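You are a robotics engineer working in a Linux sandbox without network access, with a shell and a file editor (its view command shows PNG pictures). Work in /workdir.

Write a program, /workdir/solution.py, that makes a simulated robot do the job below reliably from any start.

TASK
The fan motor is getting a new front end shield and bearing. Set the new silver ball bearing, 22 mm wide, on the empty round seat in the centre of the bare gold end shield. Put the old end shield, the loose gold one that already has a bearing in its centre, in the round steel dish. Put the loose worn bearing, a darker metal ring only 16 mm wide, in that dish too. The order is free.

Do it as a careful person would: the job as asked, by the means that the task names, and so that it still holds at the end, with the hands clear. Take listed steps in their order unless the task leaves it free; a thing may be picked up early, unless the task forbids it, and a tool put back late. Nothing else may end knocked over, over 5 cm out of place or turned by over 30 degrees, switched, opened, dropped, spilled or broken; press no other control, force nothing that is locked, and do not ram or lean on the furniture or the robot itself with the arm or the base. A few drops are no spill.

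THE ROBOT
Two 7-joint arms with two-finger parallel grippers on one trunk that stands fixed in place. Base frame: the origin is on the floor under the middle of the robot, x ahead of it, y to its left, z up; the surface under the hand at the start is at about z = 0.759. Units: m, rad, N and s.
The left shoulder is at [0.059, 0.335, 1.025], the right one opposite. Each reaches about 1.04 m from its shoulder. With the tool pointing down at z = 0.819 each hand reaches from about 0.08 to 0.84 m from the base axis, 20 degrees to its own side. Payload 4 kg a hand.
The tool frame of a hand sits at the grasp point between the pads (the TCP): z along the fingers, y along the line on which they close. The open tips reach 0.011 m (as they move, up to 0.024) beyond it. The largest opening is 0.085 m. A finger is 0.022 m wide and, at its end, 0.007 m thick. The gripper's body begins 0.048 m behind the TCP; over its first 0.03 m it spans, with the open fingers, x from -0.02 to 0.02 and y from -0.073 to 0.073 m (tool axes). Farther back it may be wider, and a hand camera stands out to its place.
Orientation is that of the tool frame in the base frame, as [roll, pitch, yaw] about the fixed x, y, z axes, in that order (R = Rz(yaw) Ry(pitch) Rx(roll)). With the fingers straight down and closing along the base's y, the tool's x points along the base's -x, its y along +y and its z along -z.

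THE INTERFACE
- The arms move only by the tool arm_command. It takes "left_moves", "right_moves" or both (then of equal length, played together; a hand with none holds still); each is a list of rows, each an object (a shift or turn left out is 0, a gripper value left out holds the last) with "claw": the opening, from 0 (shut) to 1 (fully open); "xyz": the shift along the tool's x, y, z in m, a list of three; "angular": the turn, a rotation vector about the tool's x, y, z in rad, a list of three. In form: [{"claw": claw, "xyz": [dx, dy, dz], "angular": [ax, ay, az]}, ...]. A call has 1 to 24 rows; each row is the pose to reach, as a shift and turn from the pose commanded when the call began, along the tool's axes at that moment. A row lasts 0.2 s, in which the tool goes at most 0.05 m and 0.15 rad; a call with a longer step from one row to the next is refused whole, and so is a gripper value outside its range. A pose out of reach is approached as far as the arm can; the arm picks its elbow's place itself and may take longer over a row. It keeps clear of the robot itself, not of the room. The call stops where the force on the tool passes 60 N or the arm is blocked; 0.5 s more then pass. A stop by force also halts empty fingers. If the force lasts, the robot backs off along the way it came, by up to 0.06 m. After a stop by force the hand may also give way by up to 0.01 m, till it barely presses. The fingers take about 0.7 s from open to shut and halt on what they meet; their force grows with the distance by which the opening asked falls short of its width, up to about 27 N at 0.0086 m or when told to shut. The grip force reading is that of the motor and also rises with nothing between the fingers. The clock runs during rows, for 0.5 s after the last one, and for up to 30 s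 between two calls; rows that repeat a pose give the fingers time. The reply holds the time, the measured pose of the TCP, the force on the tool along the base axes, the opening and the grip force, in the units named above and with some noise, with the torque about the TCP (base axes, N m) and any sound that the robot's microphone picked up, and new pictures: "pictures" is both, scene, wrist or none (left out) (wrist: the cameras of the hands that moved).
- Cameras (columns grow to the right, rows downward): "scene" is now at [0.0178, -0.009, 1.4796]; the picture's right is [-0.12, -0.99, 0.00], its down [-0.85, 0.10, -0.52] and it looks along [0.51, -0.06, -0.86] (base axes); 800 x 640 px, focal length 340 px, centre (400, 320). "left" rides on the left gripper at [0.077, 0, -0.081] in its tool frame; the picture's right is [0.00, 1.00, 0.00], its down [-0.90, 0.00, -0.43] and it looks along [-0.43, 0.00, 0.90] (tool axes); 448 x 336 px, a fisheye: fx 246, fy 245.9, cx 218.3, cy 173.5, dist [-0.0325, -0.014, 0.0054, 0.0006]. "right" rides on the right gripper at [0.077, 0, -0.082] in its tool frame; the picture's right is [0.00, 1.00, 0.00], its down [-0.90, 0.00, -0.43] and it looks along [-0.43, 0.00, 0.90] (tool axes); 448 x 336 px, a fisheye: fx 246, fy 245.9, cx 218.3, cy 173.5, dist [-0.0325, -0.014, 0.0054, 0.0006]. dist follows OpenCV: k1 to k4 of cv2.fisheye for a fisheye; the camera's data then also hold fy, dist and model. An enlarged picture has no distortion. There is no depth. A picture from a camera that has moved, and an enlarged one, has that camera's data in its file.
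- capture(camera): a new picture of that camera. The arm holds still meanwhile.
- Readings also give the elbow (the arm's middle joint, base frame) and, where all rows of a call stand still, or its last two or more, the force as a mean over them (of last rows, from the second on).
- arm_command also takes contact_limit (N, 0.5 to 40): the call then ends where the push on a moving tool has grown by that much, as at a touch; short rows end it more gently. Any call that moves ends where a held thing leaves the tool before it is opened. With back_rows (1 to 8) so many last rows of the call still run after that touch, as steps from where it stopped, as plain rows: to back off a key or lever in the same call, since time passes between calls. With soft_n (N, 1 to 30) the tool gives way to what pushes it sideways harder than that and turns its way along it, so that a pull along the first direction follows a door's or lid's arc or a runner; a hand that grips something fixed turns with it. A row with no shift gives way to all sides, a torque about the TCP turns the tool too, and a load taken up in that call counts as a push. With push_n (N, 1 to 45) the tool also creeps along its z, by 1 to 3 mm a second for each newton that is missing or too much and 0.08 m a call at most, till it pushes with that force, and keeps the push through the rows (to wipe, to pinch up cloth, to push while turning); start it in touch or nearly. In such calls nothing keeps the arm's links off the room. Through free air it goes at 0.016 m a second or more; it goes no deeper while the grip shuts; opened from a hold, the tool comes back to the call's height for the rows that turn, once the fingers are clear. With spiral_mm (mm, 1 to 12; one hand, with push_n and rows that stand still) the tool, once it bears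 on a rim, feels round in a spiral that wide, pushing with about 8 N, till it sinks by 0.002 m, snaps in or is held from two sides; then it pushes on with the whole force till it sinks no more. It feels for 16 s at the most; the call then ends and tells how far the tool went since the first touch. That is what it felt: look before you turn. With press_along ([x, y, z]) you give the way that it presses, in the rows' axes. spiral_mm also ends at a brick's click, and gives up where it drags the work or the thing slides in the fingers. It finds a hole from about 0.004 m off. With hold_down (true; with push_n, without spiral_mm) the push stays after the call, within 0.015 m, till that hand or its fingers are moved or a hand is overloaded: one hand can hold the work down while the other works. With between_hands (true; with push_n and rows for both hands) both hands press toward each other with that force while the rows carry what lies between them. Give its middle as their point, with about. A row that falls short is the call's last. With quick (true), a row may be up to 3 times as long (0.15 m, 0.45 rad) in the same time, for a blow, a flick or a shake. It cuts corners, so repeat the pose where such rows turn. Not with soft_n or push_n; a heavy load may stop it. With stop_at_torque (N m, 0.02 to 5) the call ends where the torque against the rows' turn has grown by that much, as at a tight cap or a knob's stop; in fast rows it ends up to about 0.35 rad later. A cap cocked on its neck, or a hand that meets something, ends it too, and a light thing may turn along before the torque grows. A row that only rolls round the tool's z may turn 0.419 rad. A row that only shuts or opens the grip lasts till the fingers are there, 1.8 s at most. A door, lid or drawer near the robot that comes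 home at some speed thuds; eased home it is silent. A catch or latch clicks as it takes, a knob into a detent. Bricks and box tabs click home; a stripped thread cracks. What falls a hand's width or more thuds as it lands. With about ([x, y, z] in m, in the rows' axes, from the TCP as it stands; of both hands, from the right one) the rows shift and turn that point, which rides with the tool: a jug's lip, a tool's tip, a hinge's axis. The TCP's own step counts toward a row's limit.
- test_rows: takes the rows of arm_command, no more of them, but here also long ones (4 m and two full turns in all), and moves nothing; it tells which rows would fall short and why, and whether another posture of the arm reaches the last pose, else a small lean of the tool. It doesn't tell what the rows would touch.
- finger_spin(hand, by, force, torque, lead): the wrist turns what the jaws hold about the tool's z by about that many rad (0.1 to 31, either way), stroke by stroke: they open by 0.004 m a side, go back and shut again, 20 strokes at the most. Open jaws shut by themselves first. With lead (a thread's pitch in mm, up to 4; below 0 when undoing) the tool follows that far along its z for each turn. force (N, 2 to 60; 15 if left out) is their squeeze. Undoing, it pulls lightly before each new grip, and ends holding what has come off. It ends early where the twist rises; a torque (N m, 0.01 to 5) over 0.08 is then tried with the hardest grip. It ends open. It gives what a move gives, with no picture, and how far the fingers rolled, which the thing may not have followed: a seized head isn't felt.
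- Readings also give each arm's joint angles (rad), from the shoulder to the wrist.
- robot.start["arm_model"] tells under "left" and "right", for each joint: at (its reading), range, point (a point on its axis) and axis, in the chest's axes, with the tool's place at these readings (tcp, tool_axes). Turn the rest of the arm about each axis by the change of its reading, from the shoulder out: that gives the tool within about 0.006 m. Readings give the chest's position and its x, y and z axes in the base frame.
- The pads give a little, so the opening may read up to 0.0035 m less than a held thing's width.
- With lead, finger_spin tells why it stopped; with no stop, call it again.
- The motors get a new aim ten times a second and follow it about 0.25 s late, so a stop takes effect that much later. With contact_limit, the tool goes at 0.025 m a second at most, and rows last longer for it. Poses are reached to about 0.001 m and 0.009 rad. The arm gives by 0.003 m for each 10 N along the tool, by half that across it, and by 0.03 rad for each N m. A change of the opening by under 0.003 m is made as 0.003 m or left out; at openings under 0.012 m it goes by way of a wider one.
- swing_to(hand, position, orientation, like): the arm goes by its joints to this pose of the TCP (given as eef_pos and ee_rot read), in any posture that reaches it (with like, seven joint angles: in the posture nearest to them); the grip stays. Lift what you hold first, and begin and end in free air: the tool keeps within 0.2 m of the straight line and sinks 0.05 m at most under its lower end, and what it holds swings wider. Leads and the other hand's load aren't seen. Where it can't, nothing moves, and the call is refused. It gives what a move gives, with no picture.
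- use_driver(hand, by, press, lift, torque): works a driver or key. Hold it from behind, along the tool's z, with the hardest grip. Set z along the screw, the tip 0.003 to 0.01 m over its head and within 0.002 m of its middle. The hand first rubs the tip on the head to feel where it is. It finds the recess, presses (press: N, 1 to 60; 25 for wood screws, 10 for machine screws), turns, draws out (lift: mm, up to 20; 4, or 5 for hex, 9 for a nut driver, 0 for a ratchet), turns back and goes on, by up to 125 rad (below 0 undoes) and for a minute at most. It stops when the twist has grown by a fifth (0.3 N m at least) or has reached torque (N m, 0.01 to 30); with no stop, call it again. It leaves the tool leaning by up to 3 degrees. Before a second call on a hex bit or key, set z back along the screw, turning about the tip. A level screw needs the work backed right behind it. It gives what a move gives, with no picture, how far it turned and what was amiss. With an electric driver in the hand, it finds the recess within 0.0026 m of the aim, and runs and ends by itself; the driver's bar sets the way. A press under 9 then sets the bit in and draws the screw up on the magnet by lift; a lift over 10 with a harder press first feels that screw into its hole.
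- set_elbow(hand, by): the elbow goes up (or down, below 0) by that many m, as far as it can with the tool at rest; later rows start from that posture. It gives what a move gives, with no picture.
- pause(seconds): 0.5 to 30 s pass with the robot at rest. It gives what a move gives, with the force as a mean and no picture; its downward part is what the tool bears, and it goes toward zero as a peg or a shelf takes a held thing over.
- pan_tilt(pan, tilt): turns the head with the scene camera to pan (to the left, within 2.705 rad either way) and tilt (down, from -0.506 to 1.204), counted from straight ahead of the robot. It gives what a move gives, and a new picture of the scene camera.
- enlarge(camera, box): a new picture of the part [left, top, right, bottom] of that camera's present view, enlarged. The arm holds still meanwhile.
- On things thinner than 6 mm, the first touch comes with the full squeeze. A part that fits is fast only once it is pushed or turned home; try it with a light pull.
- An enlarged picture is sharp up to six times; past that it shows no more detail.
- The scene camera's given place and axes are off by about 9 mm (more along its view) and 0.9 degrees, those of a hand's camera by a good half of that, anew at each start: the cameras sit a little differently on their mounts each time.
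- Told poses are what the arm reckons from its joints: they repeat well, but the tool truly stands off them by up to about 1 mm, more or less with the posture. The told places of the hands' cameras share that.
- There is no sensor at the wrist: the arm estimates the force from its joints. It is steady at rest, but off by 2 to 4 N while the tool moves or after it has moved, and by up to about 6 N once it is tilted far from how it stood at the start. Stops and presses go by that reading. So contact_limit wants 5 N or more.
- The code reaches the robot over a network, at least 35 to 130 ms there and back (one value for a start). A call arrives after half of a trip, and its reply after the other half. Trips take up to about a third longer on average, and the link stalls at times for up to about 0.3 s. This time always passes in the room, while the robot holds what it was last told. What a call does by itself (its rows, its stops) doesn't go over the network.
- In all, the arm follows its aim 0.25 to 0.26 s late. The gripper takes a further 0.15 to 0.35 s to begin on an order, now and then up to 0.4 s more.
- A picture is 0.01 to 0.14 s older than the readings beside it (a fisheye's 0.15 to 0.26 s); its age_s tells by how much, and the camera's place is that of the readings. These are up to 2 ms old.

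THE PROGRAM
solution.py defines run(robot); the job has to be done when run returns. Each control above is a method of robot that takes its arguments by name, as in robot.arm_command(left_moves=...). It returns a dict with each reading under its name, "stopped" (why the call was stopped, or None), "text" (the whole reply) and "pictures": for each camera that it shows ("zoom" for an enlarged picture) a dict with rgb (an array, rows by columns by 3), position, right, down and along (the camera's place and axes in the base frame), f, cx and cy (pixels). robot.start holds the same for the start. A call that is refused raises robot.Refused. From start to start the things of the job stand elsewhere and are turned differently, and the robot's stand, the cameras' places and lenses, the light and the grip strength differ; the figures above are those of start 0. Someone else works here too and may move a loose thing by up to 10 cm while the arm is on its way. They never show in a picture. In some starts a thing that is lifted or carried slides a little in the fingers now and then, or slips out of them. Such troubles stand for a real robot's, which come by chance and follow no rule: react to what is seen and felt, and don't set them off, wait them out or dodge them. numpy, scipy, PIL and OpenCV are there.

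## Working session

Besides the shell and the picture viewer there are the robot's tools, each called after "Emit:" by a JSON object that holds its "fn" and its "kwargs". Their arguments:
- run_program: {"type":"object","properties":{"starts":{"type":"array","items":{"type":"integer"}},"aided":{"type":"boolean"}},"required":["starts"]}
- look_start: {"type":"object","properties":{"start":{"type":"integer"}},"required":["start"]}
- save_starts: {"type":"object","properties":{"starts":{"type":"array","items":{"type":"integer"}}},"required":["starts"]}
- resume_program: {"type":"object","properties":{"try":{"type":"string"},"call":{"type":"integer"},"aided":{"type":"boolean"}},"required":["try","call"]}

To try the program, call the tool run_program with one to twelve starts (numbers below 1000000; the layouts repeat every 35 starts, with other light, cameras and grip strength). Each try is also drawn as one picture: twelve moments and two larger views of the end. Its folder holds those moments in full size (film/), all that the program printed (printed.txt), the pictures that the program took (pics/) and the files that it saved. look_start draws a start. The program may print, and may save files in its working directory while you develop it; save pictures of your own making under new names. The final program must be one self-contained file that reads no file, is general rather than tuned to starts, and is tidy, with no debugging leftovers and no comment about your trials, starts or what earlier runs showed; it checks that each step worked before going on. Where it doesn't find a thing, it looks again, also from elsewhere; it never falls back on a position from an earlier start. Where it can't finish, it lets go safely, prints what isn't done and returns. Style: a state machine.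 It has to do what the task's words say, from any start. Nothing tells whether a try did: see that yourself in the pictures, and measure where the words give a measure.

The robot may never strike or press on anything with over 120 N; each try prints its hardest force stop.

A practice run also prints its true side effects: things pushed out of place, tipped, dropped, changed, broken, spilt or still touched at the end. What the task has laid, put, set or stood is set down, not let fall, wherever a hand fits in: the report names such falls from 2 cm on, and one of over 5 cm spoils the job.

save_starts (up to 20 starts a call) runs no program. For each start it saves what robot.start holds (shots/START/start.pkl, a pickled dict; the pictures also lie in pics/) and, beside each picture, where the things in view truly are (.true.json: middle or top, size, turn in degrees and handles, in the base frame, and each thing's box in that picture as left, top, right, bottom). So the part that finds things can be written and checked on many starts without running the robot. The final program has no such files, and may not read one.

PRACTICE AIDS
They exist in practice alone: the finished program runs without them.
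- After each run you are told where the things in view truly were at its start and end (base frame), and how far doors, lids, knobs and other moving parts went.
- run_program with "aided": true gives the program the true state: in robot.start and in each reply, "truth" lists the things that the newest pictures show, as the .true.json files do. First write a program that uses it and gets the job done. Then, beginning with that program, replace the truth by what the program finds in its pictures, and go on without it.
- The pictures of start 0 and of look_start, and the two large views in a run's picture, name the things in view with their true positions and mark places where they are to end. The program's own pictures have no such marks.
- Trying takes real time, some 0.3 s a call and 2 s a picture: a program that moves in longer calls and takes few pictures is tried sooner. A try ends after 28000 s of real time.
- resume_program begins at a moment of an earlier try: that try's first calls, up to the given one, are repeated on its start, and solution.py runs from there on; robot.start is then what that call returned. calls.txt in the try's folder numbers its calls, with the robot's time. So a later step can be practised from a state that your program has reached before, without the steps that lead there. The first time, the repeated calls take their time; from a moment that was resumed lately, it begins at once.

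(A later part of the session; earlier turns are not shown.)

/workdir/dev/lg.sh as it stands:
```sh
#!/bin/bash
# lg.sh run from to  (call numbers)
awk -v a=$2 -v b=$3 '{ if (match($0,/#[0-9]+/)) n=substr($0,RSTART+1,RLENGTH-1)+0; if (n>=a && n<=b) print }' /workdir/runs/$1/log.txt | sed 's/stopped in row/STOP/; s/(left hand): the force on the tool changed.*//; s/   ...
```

```bash
cd /workdir && dev/lg.sh 016_start22 140 383 | grep -v "^ #\|see bare\|^== INSPECT\|view v" | cut -c1-170
```

```text
 see new bearing [0.6705 0.1406 0.76 ] q1.00 sl0 err [ 0.5 -0.4 0. ] tilt 0
== GRASP new bearing t242 #148
 grasp plan new bearing w 0.022 cost 16.7 open 0.036 [0.6591 0.1281 0.782 ] tilt 61 az 48
== LAY_ASIDE new bearing t258 #154
 release plan new bearing cost 13.7 open 0.032 [0.5127 0.1687 0.7879] tilt -29 az 47
 see new bearing
 see new bearing
 !! Missing ('new bearing',)
== SEARCH new bearing t290 #171
 see new bearing [0.5019 0.1537 0.76 ] q0.60E sl0 err [ 0.9 -0.3 -7. ] tilt 90
 see new bearing
 see new bearing [0.5019 0.1532 0.76 ] q0.63E sl0 err [ 0.9 -0.8 -7. ] tilt 90
 see new bearing [0.5006 0.1549 0.756 ] q0.68E sl0 err [ -0.4 0.9 -11. ] tilt 90
 see new bearing
 see new bearing [0.5017 0.154 0.7526] q0.71E sl1 err [ 0.7 -0. -14.4] tilt 90
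== GRASP new bearing t341 #192
 grasp plan new bearing w 0.007 cost 55.1 open 0.021 [0.4974 0.1571 0.7884] tilt 13 az -42
== LAY_ASIDE new bearing t359 #197
 release plan new bearing cost 4.8 open 0.017 [0.4952 0.1333 0.7959] tilt 13 az -25
 see new bearing [0.5014 0.1298 0.7721] q0.60E sl1 err [ 1.5 -1.2 6.1] tilt 90
== GRASP new bearing t375 #208
 grasp plan new bearing w 0.022 cost 14.0 open 0.036 [0.509 0.1455 0.7963] tilt -25 az 66
 see new bearing [0.5076 0.1222 0.76 ] q0.67E sl0 err [-1.4 1.2 -6.5] tilt 90
== GRASP new bearing t410 #220
 grasp plan new bearing w 0.022 cost 15.9 open 0.036 [0.4954 0.1072 0.7809] tilt 64 az 51
== LAY_ASIDE new bearing t427 #225
 release plan new bearing cost 5.7 open 0.032 [0.509 0.1269 0.7861] tilt -26 az -25
 see new bearing [0.4997 0.1308 0.76 ] q0.74B sl0 err [ 0.7 -0.2 1. ] tilt 180
== GRASP new bearing t452 #238
 grasp plan new bearing w 0.022 cost 10.3 open 0.036 [0.5048 0.1284 0.787 ] tilt -25 az -25
== LAY_ASIDE new bearing t473 #244
 release plan new bearing cost 14.3 open 0.032 [0.4831 0.1148 0.7797] tilt 65 az 44
 see new bearing
 see new bearing
 !! Missing ('new bearing',)
== SEARCH new bearing t507 #259
 see new bearing [0.5003 0.1309 0.76 ] q0.64E sl0 err [ 0.3 -0.1 -7. ] tilt 90
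 see new bearing [0.4995 0.1317 0.76 ] q0.69E sl0 err [-0.5 0.7 -7. ] tilt 90
 see new bearing
 see new bearing [0.4993 0.132 0.7564] q0.68E sl1 err [ -0.8 0.9 -10.6] tilt 90
== GRASP new bearing t546 #274
 grasp plan new bearing w 0.022 cost 18.4 open 0.036 [0.486 0.1191 0.7816] tilt 65 az 44
== LAY_ASIDE new bearing t561 #279
 release plan new bearing cost 7.6 open 0.032 [0.5133 0.125 0.7861] tilt -26 az -25
 see new bearing [0.5043 0.1276 0.76 ] q0.78B sl0 err [ 0.3 -1.4 -4. ] tilt 180
== GRASP new bearing t581 #291
 grasp plan new bearing w 0.022 cost 10.3 open 0.036 [0.5095 0.1252 0.787 ] tilt -25 az -25
== LAY_ASIDE new bearing t597 #299
 release plan new bearing cost 14.5 open 0.032 [0.4831 0.1148 0.7797] tilt 65 az 44
 see new bearing
 see new bearing [0.4994 0.1305 0.7531] q0.63E sl1 err [ 0.4 -0.6 -13.9] tilt 90
== GRASP new bearing t631 #314
 grasp plan new bearing w 0.007 cost 55.2 open 0.021 [0.4954 0.1335 0.7889] tilt 12 az -46
== LAY_ASIDE new bearing t652 #321
 release plan new bearing cost 4.3 open 0.017 [0.4952 0.1333 0.7959] tilt 13 az -25
 see new bearing [0.5005 0.1305 0.76 ] q0.67E sl0 err [ 0.5 -0.5 -6. ] tilt 90
== GRASP new bearing t668 #332
 grasp plan new bearing w 0.022 cost 16.8 open 0.036 [0.4942 0.1173 0.7875] tilt -25 az -115
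== LAY_ASIDE new bearing t692 #338
 release plan new bearing cost 10.8 open 0.032 [0.4852 0.0014 0.7797] tilt 65 az -108
 see new bearing [ 0.4801 -0.0158 0.76 ] q0.81B sl0 err [ 1.1 -0.8 -1. ] tilt 180
== GRASP new bearing t715 #351
 grasp plan new bearing w 0.022 cost 10.3 open 0.036 [ 0.4844 -0.0194 0.787 ] tilt -25 az -40
== LAY_ASIDE new bearing t730 #359
 release plan new bearing cost 14.3 open 0.032 [ 0.4594 -0.0257 0.7797] tilt 65 az 29
 see new bearing [ 0.4802 -0.0147 0.7521] q0.63E sl1 err [ 0.2 2.3 -14.4] tilt 90
 see dish [ 0.6462 -0.2281 0.76 ] q0.88 sl0 err [ 1.2 -1.1 0. ] tilt 0
 see worn bearing [ 0.6741 -0.2536 0.774 ] q0.92 sl0 err [ 0.1 -0.6 0. ] tilt 0
 see dish [ 0.6463 -0.2279 0.76 ] q0.94 sl0 err [ 1.3 -0.9 0. ] tilt 0
 see old end shield [ 0.6375 -0.2203 0.774 ] q0.64 sl0 err [ 0.5 -0.3 0. ] tilt 0
== LEAVE old end shield t770 #381
booth 0.356000000000001 -0.33599999999999963 0.8111999827989066
```

```bash
cd /workdir && ls && ls dev && wc -l dev/p*.py && cat dev/p1_head.py dev/p2_vision.py
```

```text
dev
mont.py
pics
runs
shots
solution.py
start0
tab.py
build.sh
crop.py
e1.py
e10.py
e11.py
e12.py
e13.py
e14.py
e15.py
e2.py
e3.py
e4.py
e5.py
e6.py
e7.py
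e8.py
e9.py
ed.py
ev.py
final.py
g1.py
g2.py
geo.py
inj.py
keys.py
lg.sh
lib0.py
m1.py
m2.py
mont.py
mounts.pkl
old_aided_solution.py
p1_head.py
p2_vision.py
p3_hand.py
p4_arm.py
p5_scene.py
p6_job.py
quiet.py
summ.py
t1.py
t2.py
t3.py
tr.py
trace.py
v0.py
v1
v2
  236 dev/p1_head.py
  224 dev/p2_vision.py
   70 dev/p3_hand.py
  127 dev/p4_arm.py
  345 dev/p5_scene.py
  396 dev/p6_job.py
 1398 total
"""Fit a fan motor's new bearing and put the old parts in the dish.

The head camera finds the parts, the left hand's camera measures them by their
edges, and the left hand moves them one by one.  A state machine runs the job;
each step is checked by sight or by touch before the next one begins.
"""
from collections import Counter
from contextlib import suppress
from dataclasses import dataclass, field, replace
from enum import Enum, auto
from functools import lru_cache
from itertools import product

import cv2
import numpy as np
from scipy.optimize import least_squares
from scipy.spatial.transform import Rotation

BENCH = 0.760                    # height of the cloth that the parts lie on
SEAT_HEIGHT = 0.0072             # of the seat, over the foot of an end shield
DISH_FLOOR = 0.014               # of the dish's floor, over its foot
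UP = np.array([0.0, 0.0, 1.0])


# ------------------------------------------------------------------ geometry

def turn(vector):
    return Rotation.from_rotvec(vector).as_matrix()


def heading(angle):
    return np.array([np.cos(angle), np.sin(angle), 0.0])


def azimuth_of(vector):
    return np.arctan2(vector[1], vector[0])


def wrap(angle):
    return (angle + np.pi) % (2 * np.pi) - np.pi


def apart(a, b):
    """Horizontal distance between points."""
    return np.linalg.norm((a - b)[..., :2], axis=-1)


def at_height(point, height):
    return np.array([point[0], point[1], height])


def over(value):
    """By how many millimetres a length is above zero."""
    return 1000 * max(0.0, value)


@dataclass
class Pose:
    position: np.ndarray
    axes: np.ndarray = field(default_factory=lambda: np.eye(3))

    def __matmul__(self, other):
        return replace(other, position=self.carry(other.position), axes=self.axes @ other.axes)

    def inverse(self):
        return Pose(-self.axes.T @ self.position, self.axes.T)

    def carry(self, points):
        return points @ self.axes.T + self.position

    def shifted(self, shift):
        return replace(self, position=self.position + shift)

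    def raised_to(self, height):
        return replace(self, position=at_height(self.position, height))

    def step_to(self, other):
        """The shift and the turn that lead to another pose, in this one's axes."""
        step = self.inverse() @ other
        return step.position, Rotation.from_matrix(step.axes).as_rotvec()

    @property
    def slant(self):
        return float(np.arccos(np.clip(self.axes[2, 2], -1.0, 1.0)))

    @property
    def yaw(self):
        return azimuth_of(self.axes[:, 0])


def upright(position, yaw):
    return Pose(position, np.column_stack([heading(yaw), heading(yaw + np.pi / 2), UP]))


# ----------------------------------------------------------------- the parts

FLANGE_HALF, FLANGE_CORNER = 0.0362, 0.015
QUARTER = turn([0.0, np.pi / 2, 0.0])


def arc(radius, height, count, centre=(0.0, 0.0), start=0.0, span=2 * np.pi):
    """Points on an edge, each with the edge's direction."""
    angles = start + (np.arange(count) + 0.5) * span / count
    return np.array([[[*centre, height] + radius * heading(a), heading(a + np.pi / 2)] for a in angles])


def rings(height, *radii):
    return np.vstack([arc(radius, height, 40) for radius in radii])


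def fourfold(*edges):
    return np.vstack([np.vstack(edges) @ turn(UP * k * np.pi / 2) for k in range(4)])


def flange(height):
    """The rounded square rim of an end shield."""
    side = [[[FLANGE_HALF, s / 1000, height], [0.0, 1.0, 0.0]] for s in (-20, -17, -14, -11, 11, 14, 17, 20)]
    return fourfold(side, arc(FLANGE_CORNER, height, 12, (FLANGE_HALF - FLANGE_CORNER,) * 2, span=np.pi / 2))


def screw_holes(height):
    return fourfold(arc(0.00185, height, 12, (0.0279, 0.0279)))


def vents():
    """The slots and holes in the back of an end shield."""
    slot = [arc(radius, height, 7, start=-0.25, span=0.5) for radius, height in ((0.0229, 0.023), (0.0279, 0.022))]
    return np.vstack([fourfold(*slot, arc(0.0014, 0.0227, 6, (0.0182, 0.0182))), arc(0.0039, 0.022, 16)])


@dataclass(frozen=True, eq=False)
class Shape:
    """A thing in one of the ways that it can lie."""
    edges: np.ndarray            # by which it is known from above
    grain: float                 # the size of the detail by which it is searched for
    height: float
    girth: tuple                 # outer radius at the foot and at the top
    bore: tuple = (-1.0, -1.0)   # inner radius likewise, of a hollow thing
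    floor: tuple = ((0.0,), (0.0,))  # radii inside it, and the heights of its floor there
    box: tuple = ()              # half length, half width and corner radius, of a thing that isn't round
    period: float = 0.0          # the turn after which such a thing looks the same
    depths: tuple = ()           # under its top, to which the fingers may take it
    righted: "Shape" = None      # what it is after a quarter turn toward lying on its foot

    @property
    def radius(self):
        return float(np.hypot(*self.edges[:, 0, :2].T).max())

    @property
    def stands(self):
        return self.period > np.pi / 2


def on_edge(shape, rims, depths, period=2 * np.pi):
    """A shape stood on its edge, with its top looking along x: the upper parts of its rims, and its flanks."""
    radius, half, rims = shape.girth[0], shape.height / 2, np.vstack(rims)
    flanks = [[[-0.1 * radius, side * 0.99 * radius, half * share], UP]
              for side in (-1, 1) for share in np.linspace(0.45, 1.6, 14)]
    edges = np.vstack([rims[rims[:, 0, 0] < -0.45 * abs(rims[:, 0, 1])], flanks]) @ QUARTER.T
    edges[:, 0] += [-half, 0.0, radius]
    return Shape(edges, radius / 16, 2 * radius, shape.girth, box=(half, radius, 0.002), period=period,
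                 depths=tuple(radius + depth for depth in depths), righted=shape)


@dataclass
class Part(Pose):
    """A thing at a pose, with the origin in the middle of its foot."""
    shape: Shape = None
    quality: float = 0.0         # the share of its edges that showed in a picture

    @classmethod
    def under(cls, shape, top, axes):
        return cls(top - axes[:, 2] * shape.height, axes, shape)

    @property
    def top(self):
        return self.carry(UP * self.shape.height)

    def righted(self):
        """The same thing at the same place, in the frame that a quarter turn brings upright."""
        shape, axes = self.shape.righted, self.axes @ QUARTER
        return Part.under(shape, (self.position + self.top + axes[:, 2] * shape.height) / 2, axes)

    def outline(self):
        """Its edge points and their directions."""
        return self.carry(self.shape.edges[:, 0]), self.shape.edges[:, 1] @ self.axes.T

    def hull(self):
        shape = self.shape
        foot = arc(shape.girth[0], 0.0, 24)[:, 0] * [shape.box[0] / shape.box[1] if shape.box else 1.0, 1.0, 1.0]
        return self.carry(np.vstack([shape.edges[::2, 0], foot]))

    def clearance(self, points):
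        """How far the nearest of some points is from its wall; below 0 inside that."""
        shape, local = self.shape, self.inverse().carry(points)
        radius, z = np.hypot(local[:, 0], local[:, 1]), local[:, 2]
        outside = radius - np.interp(z, (0.0, shape.height), shape.girth)
        if shape.box:
            outside = np.hypot(*np.maximum(abs(local[:, :2]) - shape.box[:2] + shape.box[2], 0.0).T) - shape.box[2]
        inside = np.interp(z, (0.0, shape.height), shape.bore) - radius
        return float(np.maximum(np.maximum(outside, inside), z - shape.height).min())

    def ground(self, points):
        """The height of its floor under each point that is inside it, else the bench's."""
        radius = apart(points, self.position)
        return np.where(radius < self.shape.bore[0], self.position[2] + np.interp(radius, *self.shape.floor), BENCH)


STEEL_DISH = Shape(np.vstack([arc(0.0743, 0.042, 120), arc(0.0627, DISH_FLOOR, 60)]), grain=0.0018, height=0.042,
                   girth=(0.066, 0.077), bore=(0.057, 0.071), floor=((0.0,), (DISH_FLOOR,)))

SHIELD = Shape(np.vstack([flange(0.023), screw_holes(0.023)]), grain=0.0008, height=0.024, girth=(0.035, 0.035),
               bore=(0.032, 0.032), floor=((0.003, 0.004, 0.016, 0.017), (SEAT_HEIGHT, 0.0082, 0.0082, 0.003)),
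               box=(FLANGE_HALF, FLANGE_HALF, FLANGE_CORNER), period=np.pi / 2, depths=(0.013, 0.009))
LEANING_SHIELD = replace(SHIELD, edges=np.vstack([SHIELD.edges, arc(0.033, 0.024, 60)]), grain=0.0018)
SHIELD_ON_EDGE = on_edge(SHIELD, [flange(0.024), flange(0.022), arc(0.034, 0.0015, 110)], depths=(0.01, 0.004))
SHIELD_ON_BACK = replace(SHIELD, edges=np.vstack([flange(0.001), screw_holes(0.001), vents()]), bore=(-1.0, -1.0),
                         depths=(0.018, 0.014), righted=SHIELD_ON_EDGE)

BEARING = Shape(rings(0.007, 0.00392, 0.0058, 0.00911, 0.01065), grain=0.0004, height=0.007,
                girth=(0.011, 0.011), depths=(0.0045, 0.0037, 0.003, 0.0023))
BEARING_ON_EDGE = on_edge(BEARING, [arc(0.0108, 0.007, 60), arc(0.011, 0.001, 40), arc(0.00915, 0.0, 40)],
                          depths=(0.005, 0.003, 0.0015))
BEARING_ON_BACK = replace(BEARING, edges=np.vstack([rings(0.007, 0.00392, 0.00915), rings(0.006, 0.011)]),
                          righted=BEARING_ON_EDGE)

RING = Shape(np.vstack([arc(0.00395, 0.006, 30), arc(0.00795, 0.006, 60)]), grain=0.0004, height=0.006,
             girth=(0.008, 0.008), depths=(0.0042, 0.0035, 0.0028, 0.0021))
RING_ON_EDGE = on_edge(RING, [arc(0.0079, 0.0059, 50), arc(0.0079, 0.0001, 50)], depths=(0.004, 0.0025, 0.001), period=np.pi)

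NEW, WORN, OLD, BARE, DISH = "new bearing", "worn bearing", "old end shield", "bare end shield", "dish"
SHAPES = {DISH: (STEEL_DISH,), OLD: (SHIELD, SHIELD_ON_BACK, SHIELD_ON_EDGE), BARE: (SHIELD,),
          NEW: (BEARING, BEARING_ON_BACK, BEARING_ON_EDGE), WORN: (RING, RING_ON_EDGE)}
DESTINATION = {WORN: DISH, OLD: DISH, NEW: BARE}


# -------------------------------------------------------------------- vision

FLAT = (np.eye(3),)
SEEN = 0.6                       # the share of a part's edges that has to show in a close view
WELL_SEEN = 0.78                 # and the share with which no other pose has to be tried


def pixels(camera, local):
    """Where points in a camera's own axes show in its picture."""
    x, y, z = np.moveaxis(local, -1, 0)
    scale = 1.0 / np.maximum(z, 1e-3)
    if camera.get("model") == "fisheye":
        radius = np.hypot(x, y) + 1e-9
        angle = np.arctan2(radius, z)
        scale = angle * np.polyval([*camera["dist"][::-1], 1.0], angle ** 2) / radius
    return np.stack([camera["cx"] + camera["f"] * x * scale,
                     camera["cy"] + camera.get("fy", camera["f"]) * y * scale], -1)


def camera_pose(picture):
    axes = np.column_stack([picture["right"], picture["down"], picture["along"]])
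    return Pose(np.array(picture["position"], float), Rotation.from_matrix(axes).as_matrix())


def sample(image, uv):
    uv = uv.astype(np.float32)
    return cv2.remap(image, uv[..., 0], uv[..., 1], cv2.INTER_LINEAR)


def best_first(parts):
    return sorted(parts, key=lambda part: -part.quality)


class View:
    """A picture, with the means to find parts in it by their edges."""

    def __init__(self, picture, correction, blockers=(), exact=False):
        self.picture = picture
        self.camera = camera_pose(picture) @ correction
        self.exact = exact       # whether the camera's place is known well
        self.image = cv2.GaussianBlur(picture["rgb"].astype(np.float32), (0, 0), 0.9)
        self.gx = cv2.Sobel(self.image, -1, 1, 0) / 8
        self.gy = cv2.Sobel(self.image, -1, 0, 1) / 8
        self.noise = max(0.5, float(np.percentile(np.hypot(self.gx, self.gy).sum(2) / 1.7, 30)))
        self.clear = np.zeros(self.image.shape[:2], np.float32)
        self.clear[3:-3, 3:-3] = 1.0
        for corners in blockers:
            hull = cv2.convexHull(np.clip(self.project(corners), -2e4, 2e4).astype(np.int32))
            cv2.fillConvexPoly(self.clear, hull, 0.0)

    def project(self, points):
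        return pixels(self.picture, (points - self.camera.position) @ self.camera.axes)

    def scale(self, point):
        """Pixels to the metre at a point."""
        return self.picture["f"] / max(0.02, (point - self.camera.position) @ self.camera.axes[:, 2])

    def onto(self, points, height):
        """Follow the lines of sight through points to a level plane."""
        rays = points - self.camera.position
        return self.camera.position + rays * ((height - self.camera.position[2]) / rays[..., 2:])

    def edge_field(self, grid, step):
        """The edges in a plan view: the cosine and the sine of twice their direction."""
        uv = self.project(grid)
        plan = sample(cv2.GaussianBlur(self.image, (0, 0), 0.3 * step * self.scale(grid.mean((0, 1)))), uv)
        gx, gy = cv2.Sobel(plan, -1, 1, 0), cv2.Sobel(plan, -1, 0, 1)
        lines = cv2.Canny(gx.astype(np.int16), gy.astype(np.int16), 15, 40, L2gradient=True) / np.float32(255)
        weight = lines * cv2.erode(sample(self.clear, uv), np.ones((5, 5))) / ((gx * gx + gy * gy).sum(2) + 1)
        return [2.5 * cv2.GaussianBlur(part.sum(2) * weight, (0, 0), 1.0) for part in (gy * gy - gx * gx, -2 * gx * gy)]

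    def propose(self, shape, top, span, attitudes, count):
        """The poses, with the top near a point, at which the picture's edges run most like the shape's."""
        step, rim = shape.grain, int(1.2 * shape.radius / shape.grain)
        ticks = np.arange(-int(span / step) - rim, int(span / step) + rim + 1) * step
        grid = np.stack(np.broadcast_arrays(top[0] + ticks, top[1] + ticks[:, None], top[2]), -1)
        cosine, sine = self.edge_field(grid, step)
        scores = []
        for axes in attitudes:
            points, directions = Part.under(shape, top, axes).outline()
            flat = self.onto(points, top[2])
            along = (self.onto(points + 1e-4 * directions, top[2]) - flat) @ [1, 1j, 0]
            cells = np.clip(np.round((flat - top)[:, :2] / step).astype(int) + rim, 0, 2 * rim)
            kernel = np.zeros((2 * rim + 1,) * 2, complex)
            np.add.at(kernel, (cells[:, 1], cells[:, 0]), (along / abs(along)) ** 2 / len(cells))
            score = cv2.filter2D(cosine, -1, kernel.real) + cv2.filter2D(sine, -1, kernel.imag)
            scores.append(score[rim:-rim, rim:-rim])
        best, which = np.max(scores, 0), np.argmax(scores, 0)
        parts = []
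        while len(parts) < count and best.max() > 0.12:
            row, column = np.unravel_index(best.argmax(), best.shape)
            parts.append(Part.under(shape, grid[row + rim, column + rim], attitudes[which[row, column]]))
            cv2.circle(best, (int(column), int(row)), rim // 2, -1.0, -1)
        return parts

    def edges_near(self, part, window):
        """For each edge point: its pixel, its normal, and how far along that an edge lies."""
        points, directions = part.outline()
        uv = self.project(points)
        normal = (self.project(points + 1e-4 * directions) - uv)[:, ::-1] * [1, -1]
        normal /= np.linalg.norm(normal, axis=1, keepdims=True) + 1e-12
        offsets = np.arange(-int(2 * window) - 1, int(2 * window) + 2) / 2
        track = uv[:, None] + offsets[:, None] * normal[:, None]
        gx, gy = sample(self.gx, track), sample(self.gy, track)
        nx, ny = normal[:, 0, None, None], normal[:, 1, None, None]
        across = np.linalg.norm(gx * nx + gy * ny, axis=2)
        askew = np.linalg.norm(gx * ny - gy * nx, axis=2)
        left, here, right = across[:, :-2], across[:, 1:-1], across[:, 2:]
        edge = (here >= left) & (here >= right) & (here > 2 * self.noise) & (here > 2 * askew[:, 1:-1])
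        pick = np.arange(len(uv)), (edge * here * (1 - 0.5 * (offsets[1:-1] / window) ** 2)).argmax(1)
        bend = np.minimum(left[pick] - 2 * here[pick] + right[pick], -1e-6)
        offset = offsets[1:-1][pick[1]] + np.clip(0.25 * (left[pick] - right[pick]) / bend, -0.5, 0.5)
        visible = sample(self.clear, uv[None])[0] > 0.9
        return uv, normal, offset, edge[pick] & visible, visible

    def tolerance(self, part):
        return max(0.9, 0.5 * part.shape.grain * self.scale(part.position))

    def quality(self, part):
        """The share of a part's edges that show.  One that stands on its edge needs both of its flanks."""
        _, _, offset, found, visible = self.edges_near(part, 1.5 * self.tolerance(part))
        shown, edges = found & (abs(offset) < self.tolerance(part)), part.shape.edges
        share = shown.sum() / max(visible.sum(), 0.5 * len(visible))
        flanks = [(edges[:, 1, 0] > 0.9) & (side * edges[:, 0, 1] > 0) for side in (-1, 1) if part.shape.stands]
        return min([share, *(0.3 + shown[flank].mean() for flank in flanks)])

    def fit(self, start, slack):
        """Draw a part onto the edges; slack is the leeway of its height and of its slant."""
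        shape, change, tolerance = start.shape, np.zeros(6), self.tolerance(start)
        stiffness = 1.0 / np.array([0.1, 0.1, slack[0], slack[1], slack[1], 1.0 if shape.period else 1e-3])

        def posed(values):
            return Part.under(shape, start.top + values[:3], start.axes @ turn(values[3:]))

        for width in (5, 4, 3, 2, 2, 1.5, 1, 1):
            uv, normal, offset, found, _ = self.edges_near(posed(change), width * tolerance)
            slopes = np.column_stack([((self.project(posed(change + step).outline()[0]) - uv) * normal).sum(1) / 1e-5
                                      for step in np.eye(6) * 1e-5])
            step = np.zeros(6)
            for _ in range(4):
                weight = found / (tolerance ** 2 + ((offset - slopes @ step) * 4 / width) ** 2)
                step = np.linalg.solve((slopes.T * weight) @ slopes + np.diag(stiffness ** 2),
                                       (slopes.T * weight) @ offset - stiffness ** 2 * change)
            change += step
        return replace(posed(change), quality=self.quality(posed(change)))

    def find(self, shape, top, span, attitudes=FLAT, slack=(0.005, 0.05), count=1):
        """Parts of a shape with their top near a point, the best first."""
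        if shape.period:
            attitudes = [axes @ turn(UP * a) for axes in attitudes for a in np.arange(0.05, shape.period, np.pi / 30)]
        return best_first(self.fit(guess, slack) for guess in self.propose(shape, top, span, attitudes, count))

    def faces(self, top, axes):
        """Whether a face at a point is turned far enough toward the camera to be known."""
        sight = self.camera.position - top
        return axes[:, 2] @ sight > 0.45 * np.linalg.norm(sight)

    def find_leaning(self, shape, place, span, slant):
        """Parts of a shape that lean by about an angle, any way that shows their face."""
        top = place + UP * (shape.girth[0] * np.sin(slant) + shape.height * np.cos(slant))
        ways = np.linspace(0, 2 * np.pi, int(6 + 20 * np.sin(slant)), endpoint=False)
        attitudes = [axes for axes in (turn(slant * heading(way)) for way in ways) if self.faces(top, axes)]
        coarse = LEANING_SHIELD if shape is SHIELD else replace(shape, grain=max(shape.grain, shape.radius / 25))
        guesses = self.find(coarse, top, span, attitudes, (0.015, 0.2), count=3) if attitudes else []
        parts = [part for guess in guesses for part in self.find(shape, guess.top, 0.003, (guess.axes,), (0.01, 0.1))]
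        return [part for part in parts if self.faces(part.top, part.axes)]

    def is_grey(self, points):
        colour = np.median(sample(self.image, self.project(points)[None])[0], axis=0)
        return colour.max() < 1.5 * colour.min()

    def shows(self, shape, top):
        return any(part.quality > 0.55 for part in self.find(shape, top, 0.005))


def mount_correction(sightings):
    """How the hand camera truly sits on its mount, where the bearing's top then is, and the misfit.

    Each sighting is a told pose of the camera with the top of the new bearing in its axes.
    """
    def misfit(values):
        correction = Pose(values[:3], turn(values[3:6]))
        gaps = [(camera @ correction).carry(point) - values[6:] for camera, point in sightings]
        sunk = values[8] - BENCH - BEARING.height
        return np.concatenate([values[:3] / [0.004, 0.004, 0.012], values[3:6] / 0.008,
                               [sunk / 0.0005], np.ravel(gaps) / 0.0002])

    camera, point = sightings[-1]
    best = least_squares(misfit, np.concatenate([np.zeros(6), camera.carry(point)]), x_scale=1e-3)
    return Pose(best.x[:3], turn(best.x[3:6])), best.x[6:], 0.0002 * float(np.sqrt(np.mean(best.fun[7:] ** 2)))


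class Booth:
    """The room there is to work in, from a picture of the head camera."""
    CELL = 0.004
    XS, YS = np.arange(0.3, 1.1, CELL), np.arange(-0.7, 0.7, CELL)

    def __init__(self, view, back):
        uv = view.project(np.stack(np.broadcast_arrays(self.XS[:, None], self.YS, BENCH), -1))
        _, green, blue = np.moveaxis(sample(view.image, uv), -1, 0)
        wall = (blue > 1.8 * green) & (green < 0.3 * np.percentile(green, 80))
        walled = self.YS[wall[(self.XS > 0.65) & (self.XS < 0.9)].mean(0) > 0.6]
        self.left = walled[walled > 0.1].min(initial=0.45)
        self.right = walled[walled < -0.1].max(initial=-0.45)
        self.back = back         # behind it, tall things may stand
        self.busy = (sample(np.hypot(view.gx, view.gy).max(2), uv) > 7).astype(np.float32)

    def across(self, share):
        return self.left + share * (self.right - self.left)

    def clutter(self, points, radius):
        """The share of the bench within a radius of each point that isn't plain cloth."""
        cells = np.stack([points[..., 1] - self.YS[0], points[..., 0] - self.XS[0]], -1) / self.CELL
        return sample(cv2.GaussianBlur(self.busy, (0, 0), 0.6 * radius / self.CELL), cells)

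    def intrusion(self, points):
        """How far low points reach in among the tall things at the back."""
        return points[points[:, 2] < BENCH + 0.21, 0].max(initial=0.0) - self.back

    def room(self, points):
        """How far some points are from the walls."""
        return min(self.left - points[..., 1].max(), points[..., 1].min() - self.right)
```

```bash
cd /workdir && cat dev/p3_hand.py dev/p4_arm.py
```

```text
# ---------------------------------------------------------- the hand's shape

FULL_OPENING = 0.085
PAD_HALF = 0.0105                # half the width of a fingertip
SHOULDER = np.array([0.059, 0.335, 1.025])
UPPER_ARM, FOREARM, HAND = 0.421, 0.314, 0.31


def tip_reach(opening):
    """How far beyond the TCP the fingertips are; they swing out on links as they shut."""
    return -0.0329 + np.sqrt(0.057 ** 2 - (opening / 2 - 0.006) ** 2)


def block(*sections):
    """Points on a bar with the given cross-sections (z, x from, x to, y from, y to)."""
    rows = np.vstack([np.linspace(a, b, 2 + int(abs(b[0] - a[0]) / 0.005))
                      for a, b in zip(sections, sections[1:])])
    shares = np.linspace(0, 1, 5)
    return np.array([[x0 + u * (x1 - x0), y0 + v * (y1 - y0), z] for z, x0, x1, y0, y1 in rows
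                     for u in shares for v in shares[::2] if u in (0, 1) or v in (0, 1)])


def hand_parts(opening):
    """The convex parts of the gripper as points in the tool frame; the camera comes last."""
    tip, face = tip_reach(opening), opening / 2
    finger = [
        block((tip, -PAD_HALF, PAD_HALF, face, face + 0.0075), (tip - 0.038, -0.011, 0.011, face, face + 0.0075)),
        block((tip - 0.016, -0.007, 0.007, face + 0.007, face + 0.013),
              (tip - 0.040, -0.0135, 0.0135, face + 0.002, face + 0.024),
              (tip - 0.055, -0.0135, 0.0135, face + 0.002, face + 0.031)),
        block((tip - 0.039, -0.02, 0.02, face + 0.001, face + 0.014), (-0.078, -0.02, 0.02, 0.007, 0.02)),
        block((tip - 0.05, -0.012, 0.012, face + 0.018, face + 0.031), (-0.085, -0.012, 0.012, 0.045, 0.068)),
    ]
    body = block((-0.072, -0.03, 0.03, -0.04, 0.04), (-0.14, -0.04, 0.04, -0.04, 0.04))
    camera = block((-0.066, 0.06, 0.095, -0.02, 0.02), (-0.11, 0.04, 0.105, -0.02, 0.02))
    return finger + [part * [1, -1, 1] for part in finger] + [body, camera]


@lru_cache(maxsize=None)
def hand_points(opening):
    return np.vstack(hand_parts(opening))


def fingertips(width, opening):
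    """Points on the ends of the fingers as they go from an opening to a width."""
    return np.array([[x, side * y, tip_reach(width)] for x in (-PAD_HALF, 0.0, PAD_HALF) for side in (-1, 1)
                     for y in np.linspace(width / 2, opening / 2 + 0.0075, 3)])


def tool_axes(azimuth, tilt):
    """Fingers down, leaning forward by tilt along the azimuth, with the camera in front."""
    return Rotation.from_euler("xyz", [np.pi, -tilt, azimuth]).as_matrix()


def outward(point):
    """The azimuth in which the arm reaches out to a point."""
    return azimuth_of(point - SHOULDER)


def strain(tool):
    """A cost for an arm that is stretched out, here or a little higher, or has its wrist straight."""
    wrist = tool.carry(-UP * HAND) - SHOULDER
    reach = np.linalg.norm(wrist)
    stretch = max(reach, np.linalg.norm(wrist + 0.06 * UP)) - 0.965 * (UPPER_ARM + FOREARM)
    sag = np.arccos(np.clip((reach ** 2 + FOREARM ** 2 - UPPER_ARM ** 2) / (2 * reach * FOREARM), -1, 1))
    forearm = np.arccos(-wrist[2] / reach) - sag
    fingers = np.arctan2(tool.axes[:, 2] @ heading(azimuth_of(wrist)), -tool.axes[2, 2])
    return 2 * over(stretch) + 15 * max(0.0, 0.25 + fingers - forearm) + 60 * max(0.0, fingers - forearm)


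# ----------------------------------------------------------------- the robot

class Missing(Exception):
    """A part isn't where it was looked for."""


class Dropped(Exception):
    """The part has left the fingers."""


class Blocked(Exception):
    """The arm has met something, or can't get to a pose."""


def read_pose(reply, hand):
    return Pose(np.array(reply[hand + "_eef_pos"]), Rotation.from_euler("xyz", reply[hand + "_ee_rot"]).as_matrix())


def path_through(start, waypoints, stride):
    poses = []
    for here, there in zip((start, *waypoints), waypoints):
        shift, spin = here.step_to(there)
        count = int(np.ceil(max(np.linalg.norm(shift) / stride, np.linalg.norm(spin) / 0.1, 1.0)))
        poses += [here @ Pose(shift * k / count, turn(spin * k / count)) for k in range(1, count + 1)]
    return poses


def rows_for(start, poses, **extra):
    return [{"xyz": shift.tolist(), "angular": spin.tolist(), **extra}
            for shift, spin in map(start.step_to, poses)]


class Rig:
    """The left arm with its gripper, and the cameras of that hand and of the head."""
    PARKED = Pose(np.array([0.37, 0.42, 1.02]), tool_axes(0.0, 0.26))
    POSTURE = [-0.2, 0.0, 0.0, 1.9, 0.0, 0.9, 0.0]

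    def __init__(self, robot):
        self.robot = robot
        self.holding = 0.0       # the width of the part in the fingers
        self.read(robot.start)
        self.aim = self.pose     # of the last move
        self.lenses = dict(robot.start["pictures"])
        self.mount = self.pose.inverse() @ camera_pose(self.lenses["left"])
        self.corrections = {"left": Pose(np.zeros(3)), "scene": Pose(np.zeros(3))}
        self.calibrated = False

    def read(self, reply):
        self.pose, self.width, self.elbow = read_pose(reply, "left"), reply["left_width"], reply["left_elbow"][2]
        if self.holding and (self.width < 0.5 * self.holding or "left the tool" in (reply.get("stopped") or "")):
            self.holding = 0.0
            raise Dropped
        return reply

    def make_ready(self):
        """Draw both hands back from the booth, and turn the left one's camera to the front."""
        right = read_pose(self.robot.start, "right")
        aside = [replace(right, position=np.array(place))
                 for place in ([0.32, right.position[1], 1.08], [0.30, -0.42, 1.05])]
        self.read(self.robot.arm_command(right_moves=rows_for(right, path_through(right, aside, 0.04)[:24])))
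        self.move(replace(self.pose, position=np.array([0.33, self.pose.position[1], 1.05])), opening=FULL_OPENING)
        self.swing(self.PARKED)

    def swing(self, pose):
        """Go to a pose in front of the booth, with the arm in its working posture."""
        angles = Rotation.from_matrix(pose.axes).as_euler("xyz")
        self.read(self.robot.swing_to(hand="left", position=pose.position.tolist(),
                                      orientation=angles.tolist(), like=self.POSTURE))

    def move(self, *waypoints, stride=0.03, opening=None, touch=None):
        """Go through waypoints.  With touch, stop at that force and tell whether it came."""
        start, poses, self.aim = self.pose, path_through(self.pose, waypoints, stride), waypoints[-1]
        claw = {} if opening is None else {"claw": min(1.0, opening / FULL_OPENING)}
        guard = {} if touch is None else {"contact_limit": touch}
        while poses:
            batch, poses = poses[:24], poses[24:]
            if self.read(self.robot.arm_command(left_moves=rows_for(start, batch, **claw), **guard))["stopped"]:
                if touch is None:
                    raise Blocked
                return True
            start = batch[-1]
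            if np.linalg.norm(start.position - self.pose.position) > 0.015:
                raise Blocked
        return False

    def settle(self, target):
        """Take out the error that a move has left."""
        for _ in range(3):
            error = target.position - self.pose.position
            if np.linalg.norm(error) < 0.0007:
                return
            self.move(target.shifted(-0.3 * error))
        if np.linalg.norm(target.position - self.pose.position) > 0.003:
            raise Blocked

    def raise_elbow(self):
        """Keep the elbow well over the walls of the booth."""
        if self.elbow < 1.18:
            self.read(self.robot.set_elbow(hand="left", by=0.15))

    def grip(self, opening):
        self.read(self.robot.arm_command(left_moves=[{"claw": min(1.0, opening / FULL_OPENING)}] * 3))

    def overview(self, pan):
        """Turn the head to the bench and take its whole picture."""
        self.lenses["scene"] = self.read(self.robot.pan_tilt(pan=pan, tilt=0.82))["pictures"]["scene"]
        return View(self.lenses["scene"], self.corrections["scene"])

    def view(self, camera, point, radius, blockers=()):
        """A picture of a camera, enlarged to a radius round a point."""
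        self.read(self.robot.pause(seconds=0.5))
        lens, correction = self.lenses[camera], self.corrections[camera]
        eye = (self.pose @ self.mount if camera == "left" else camera_pose(lens)) @ correction
        local = eye.inverse().carry(point)
        size = np.array(lens["rgb"].shape[1::-1])
        half = max(lens["f"] * radius / np.linalg.norm(local), size[0] / 12)
        if 2 * half > size.min():
            picture = self.robot.capture(camera=camera)["pictures"][camera]
        else:
            middle = np.clip(pixels(lens, local), half, size - half)
            box = [int(edge) for edge in (*(middle - half), *(middle + half))]
            picture = self.robot.enlarge(camera=camera, box=box)["pictures"]["zoom"]
        if camera == "left":
            blockers = [*blockers, *(self.pose.carry(part) for part in hand_parts(self.width)[:-1])]
        return View(picture, correction, blockers, exact=camera == "left" and self.calibrated)
```

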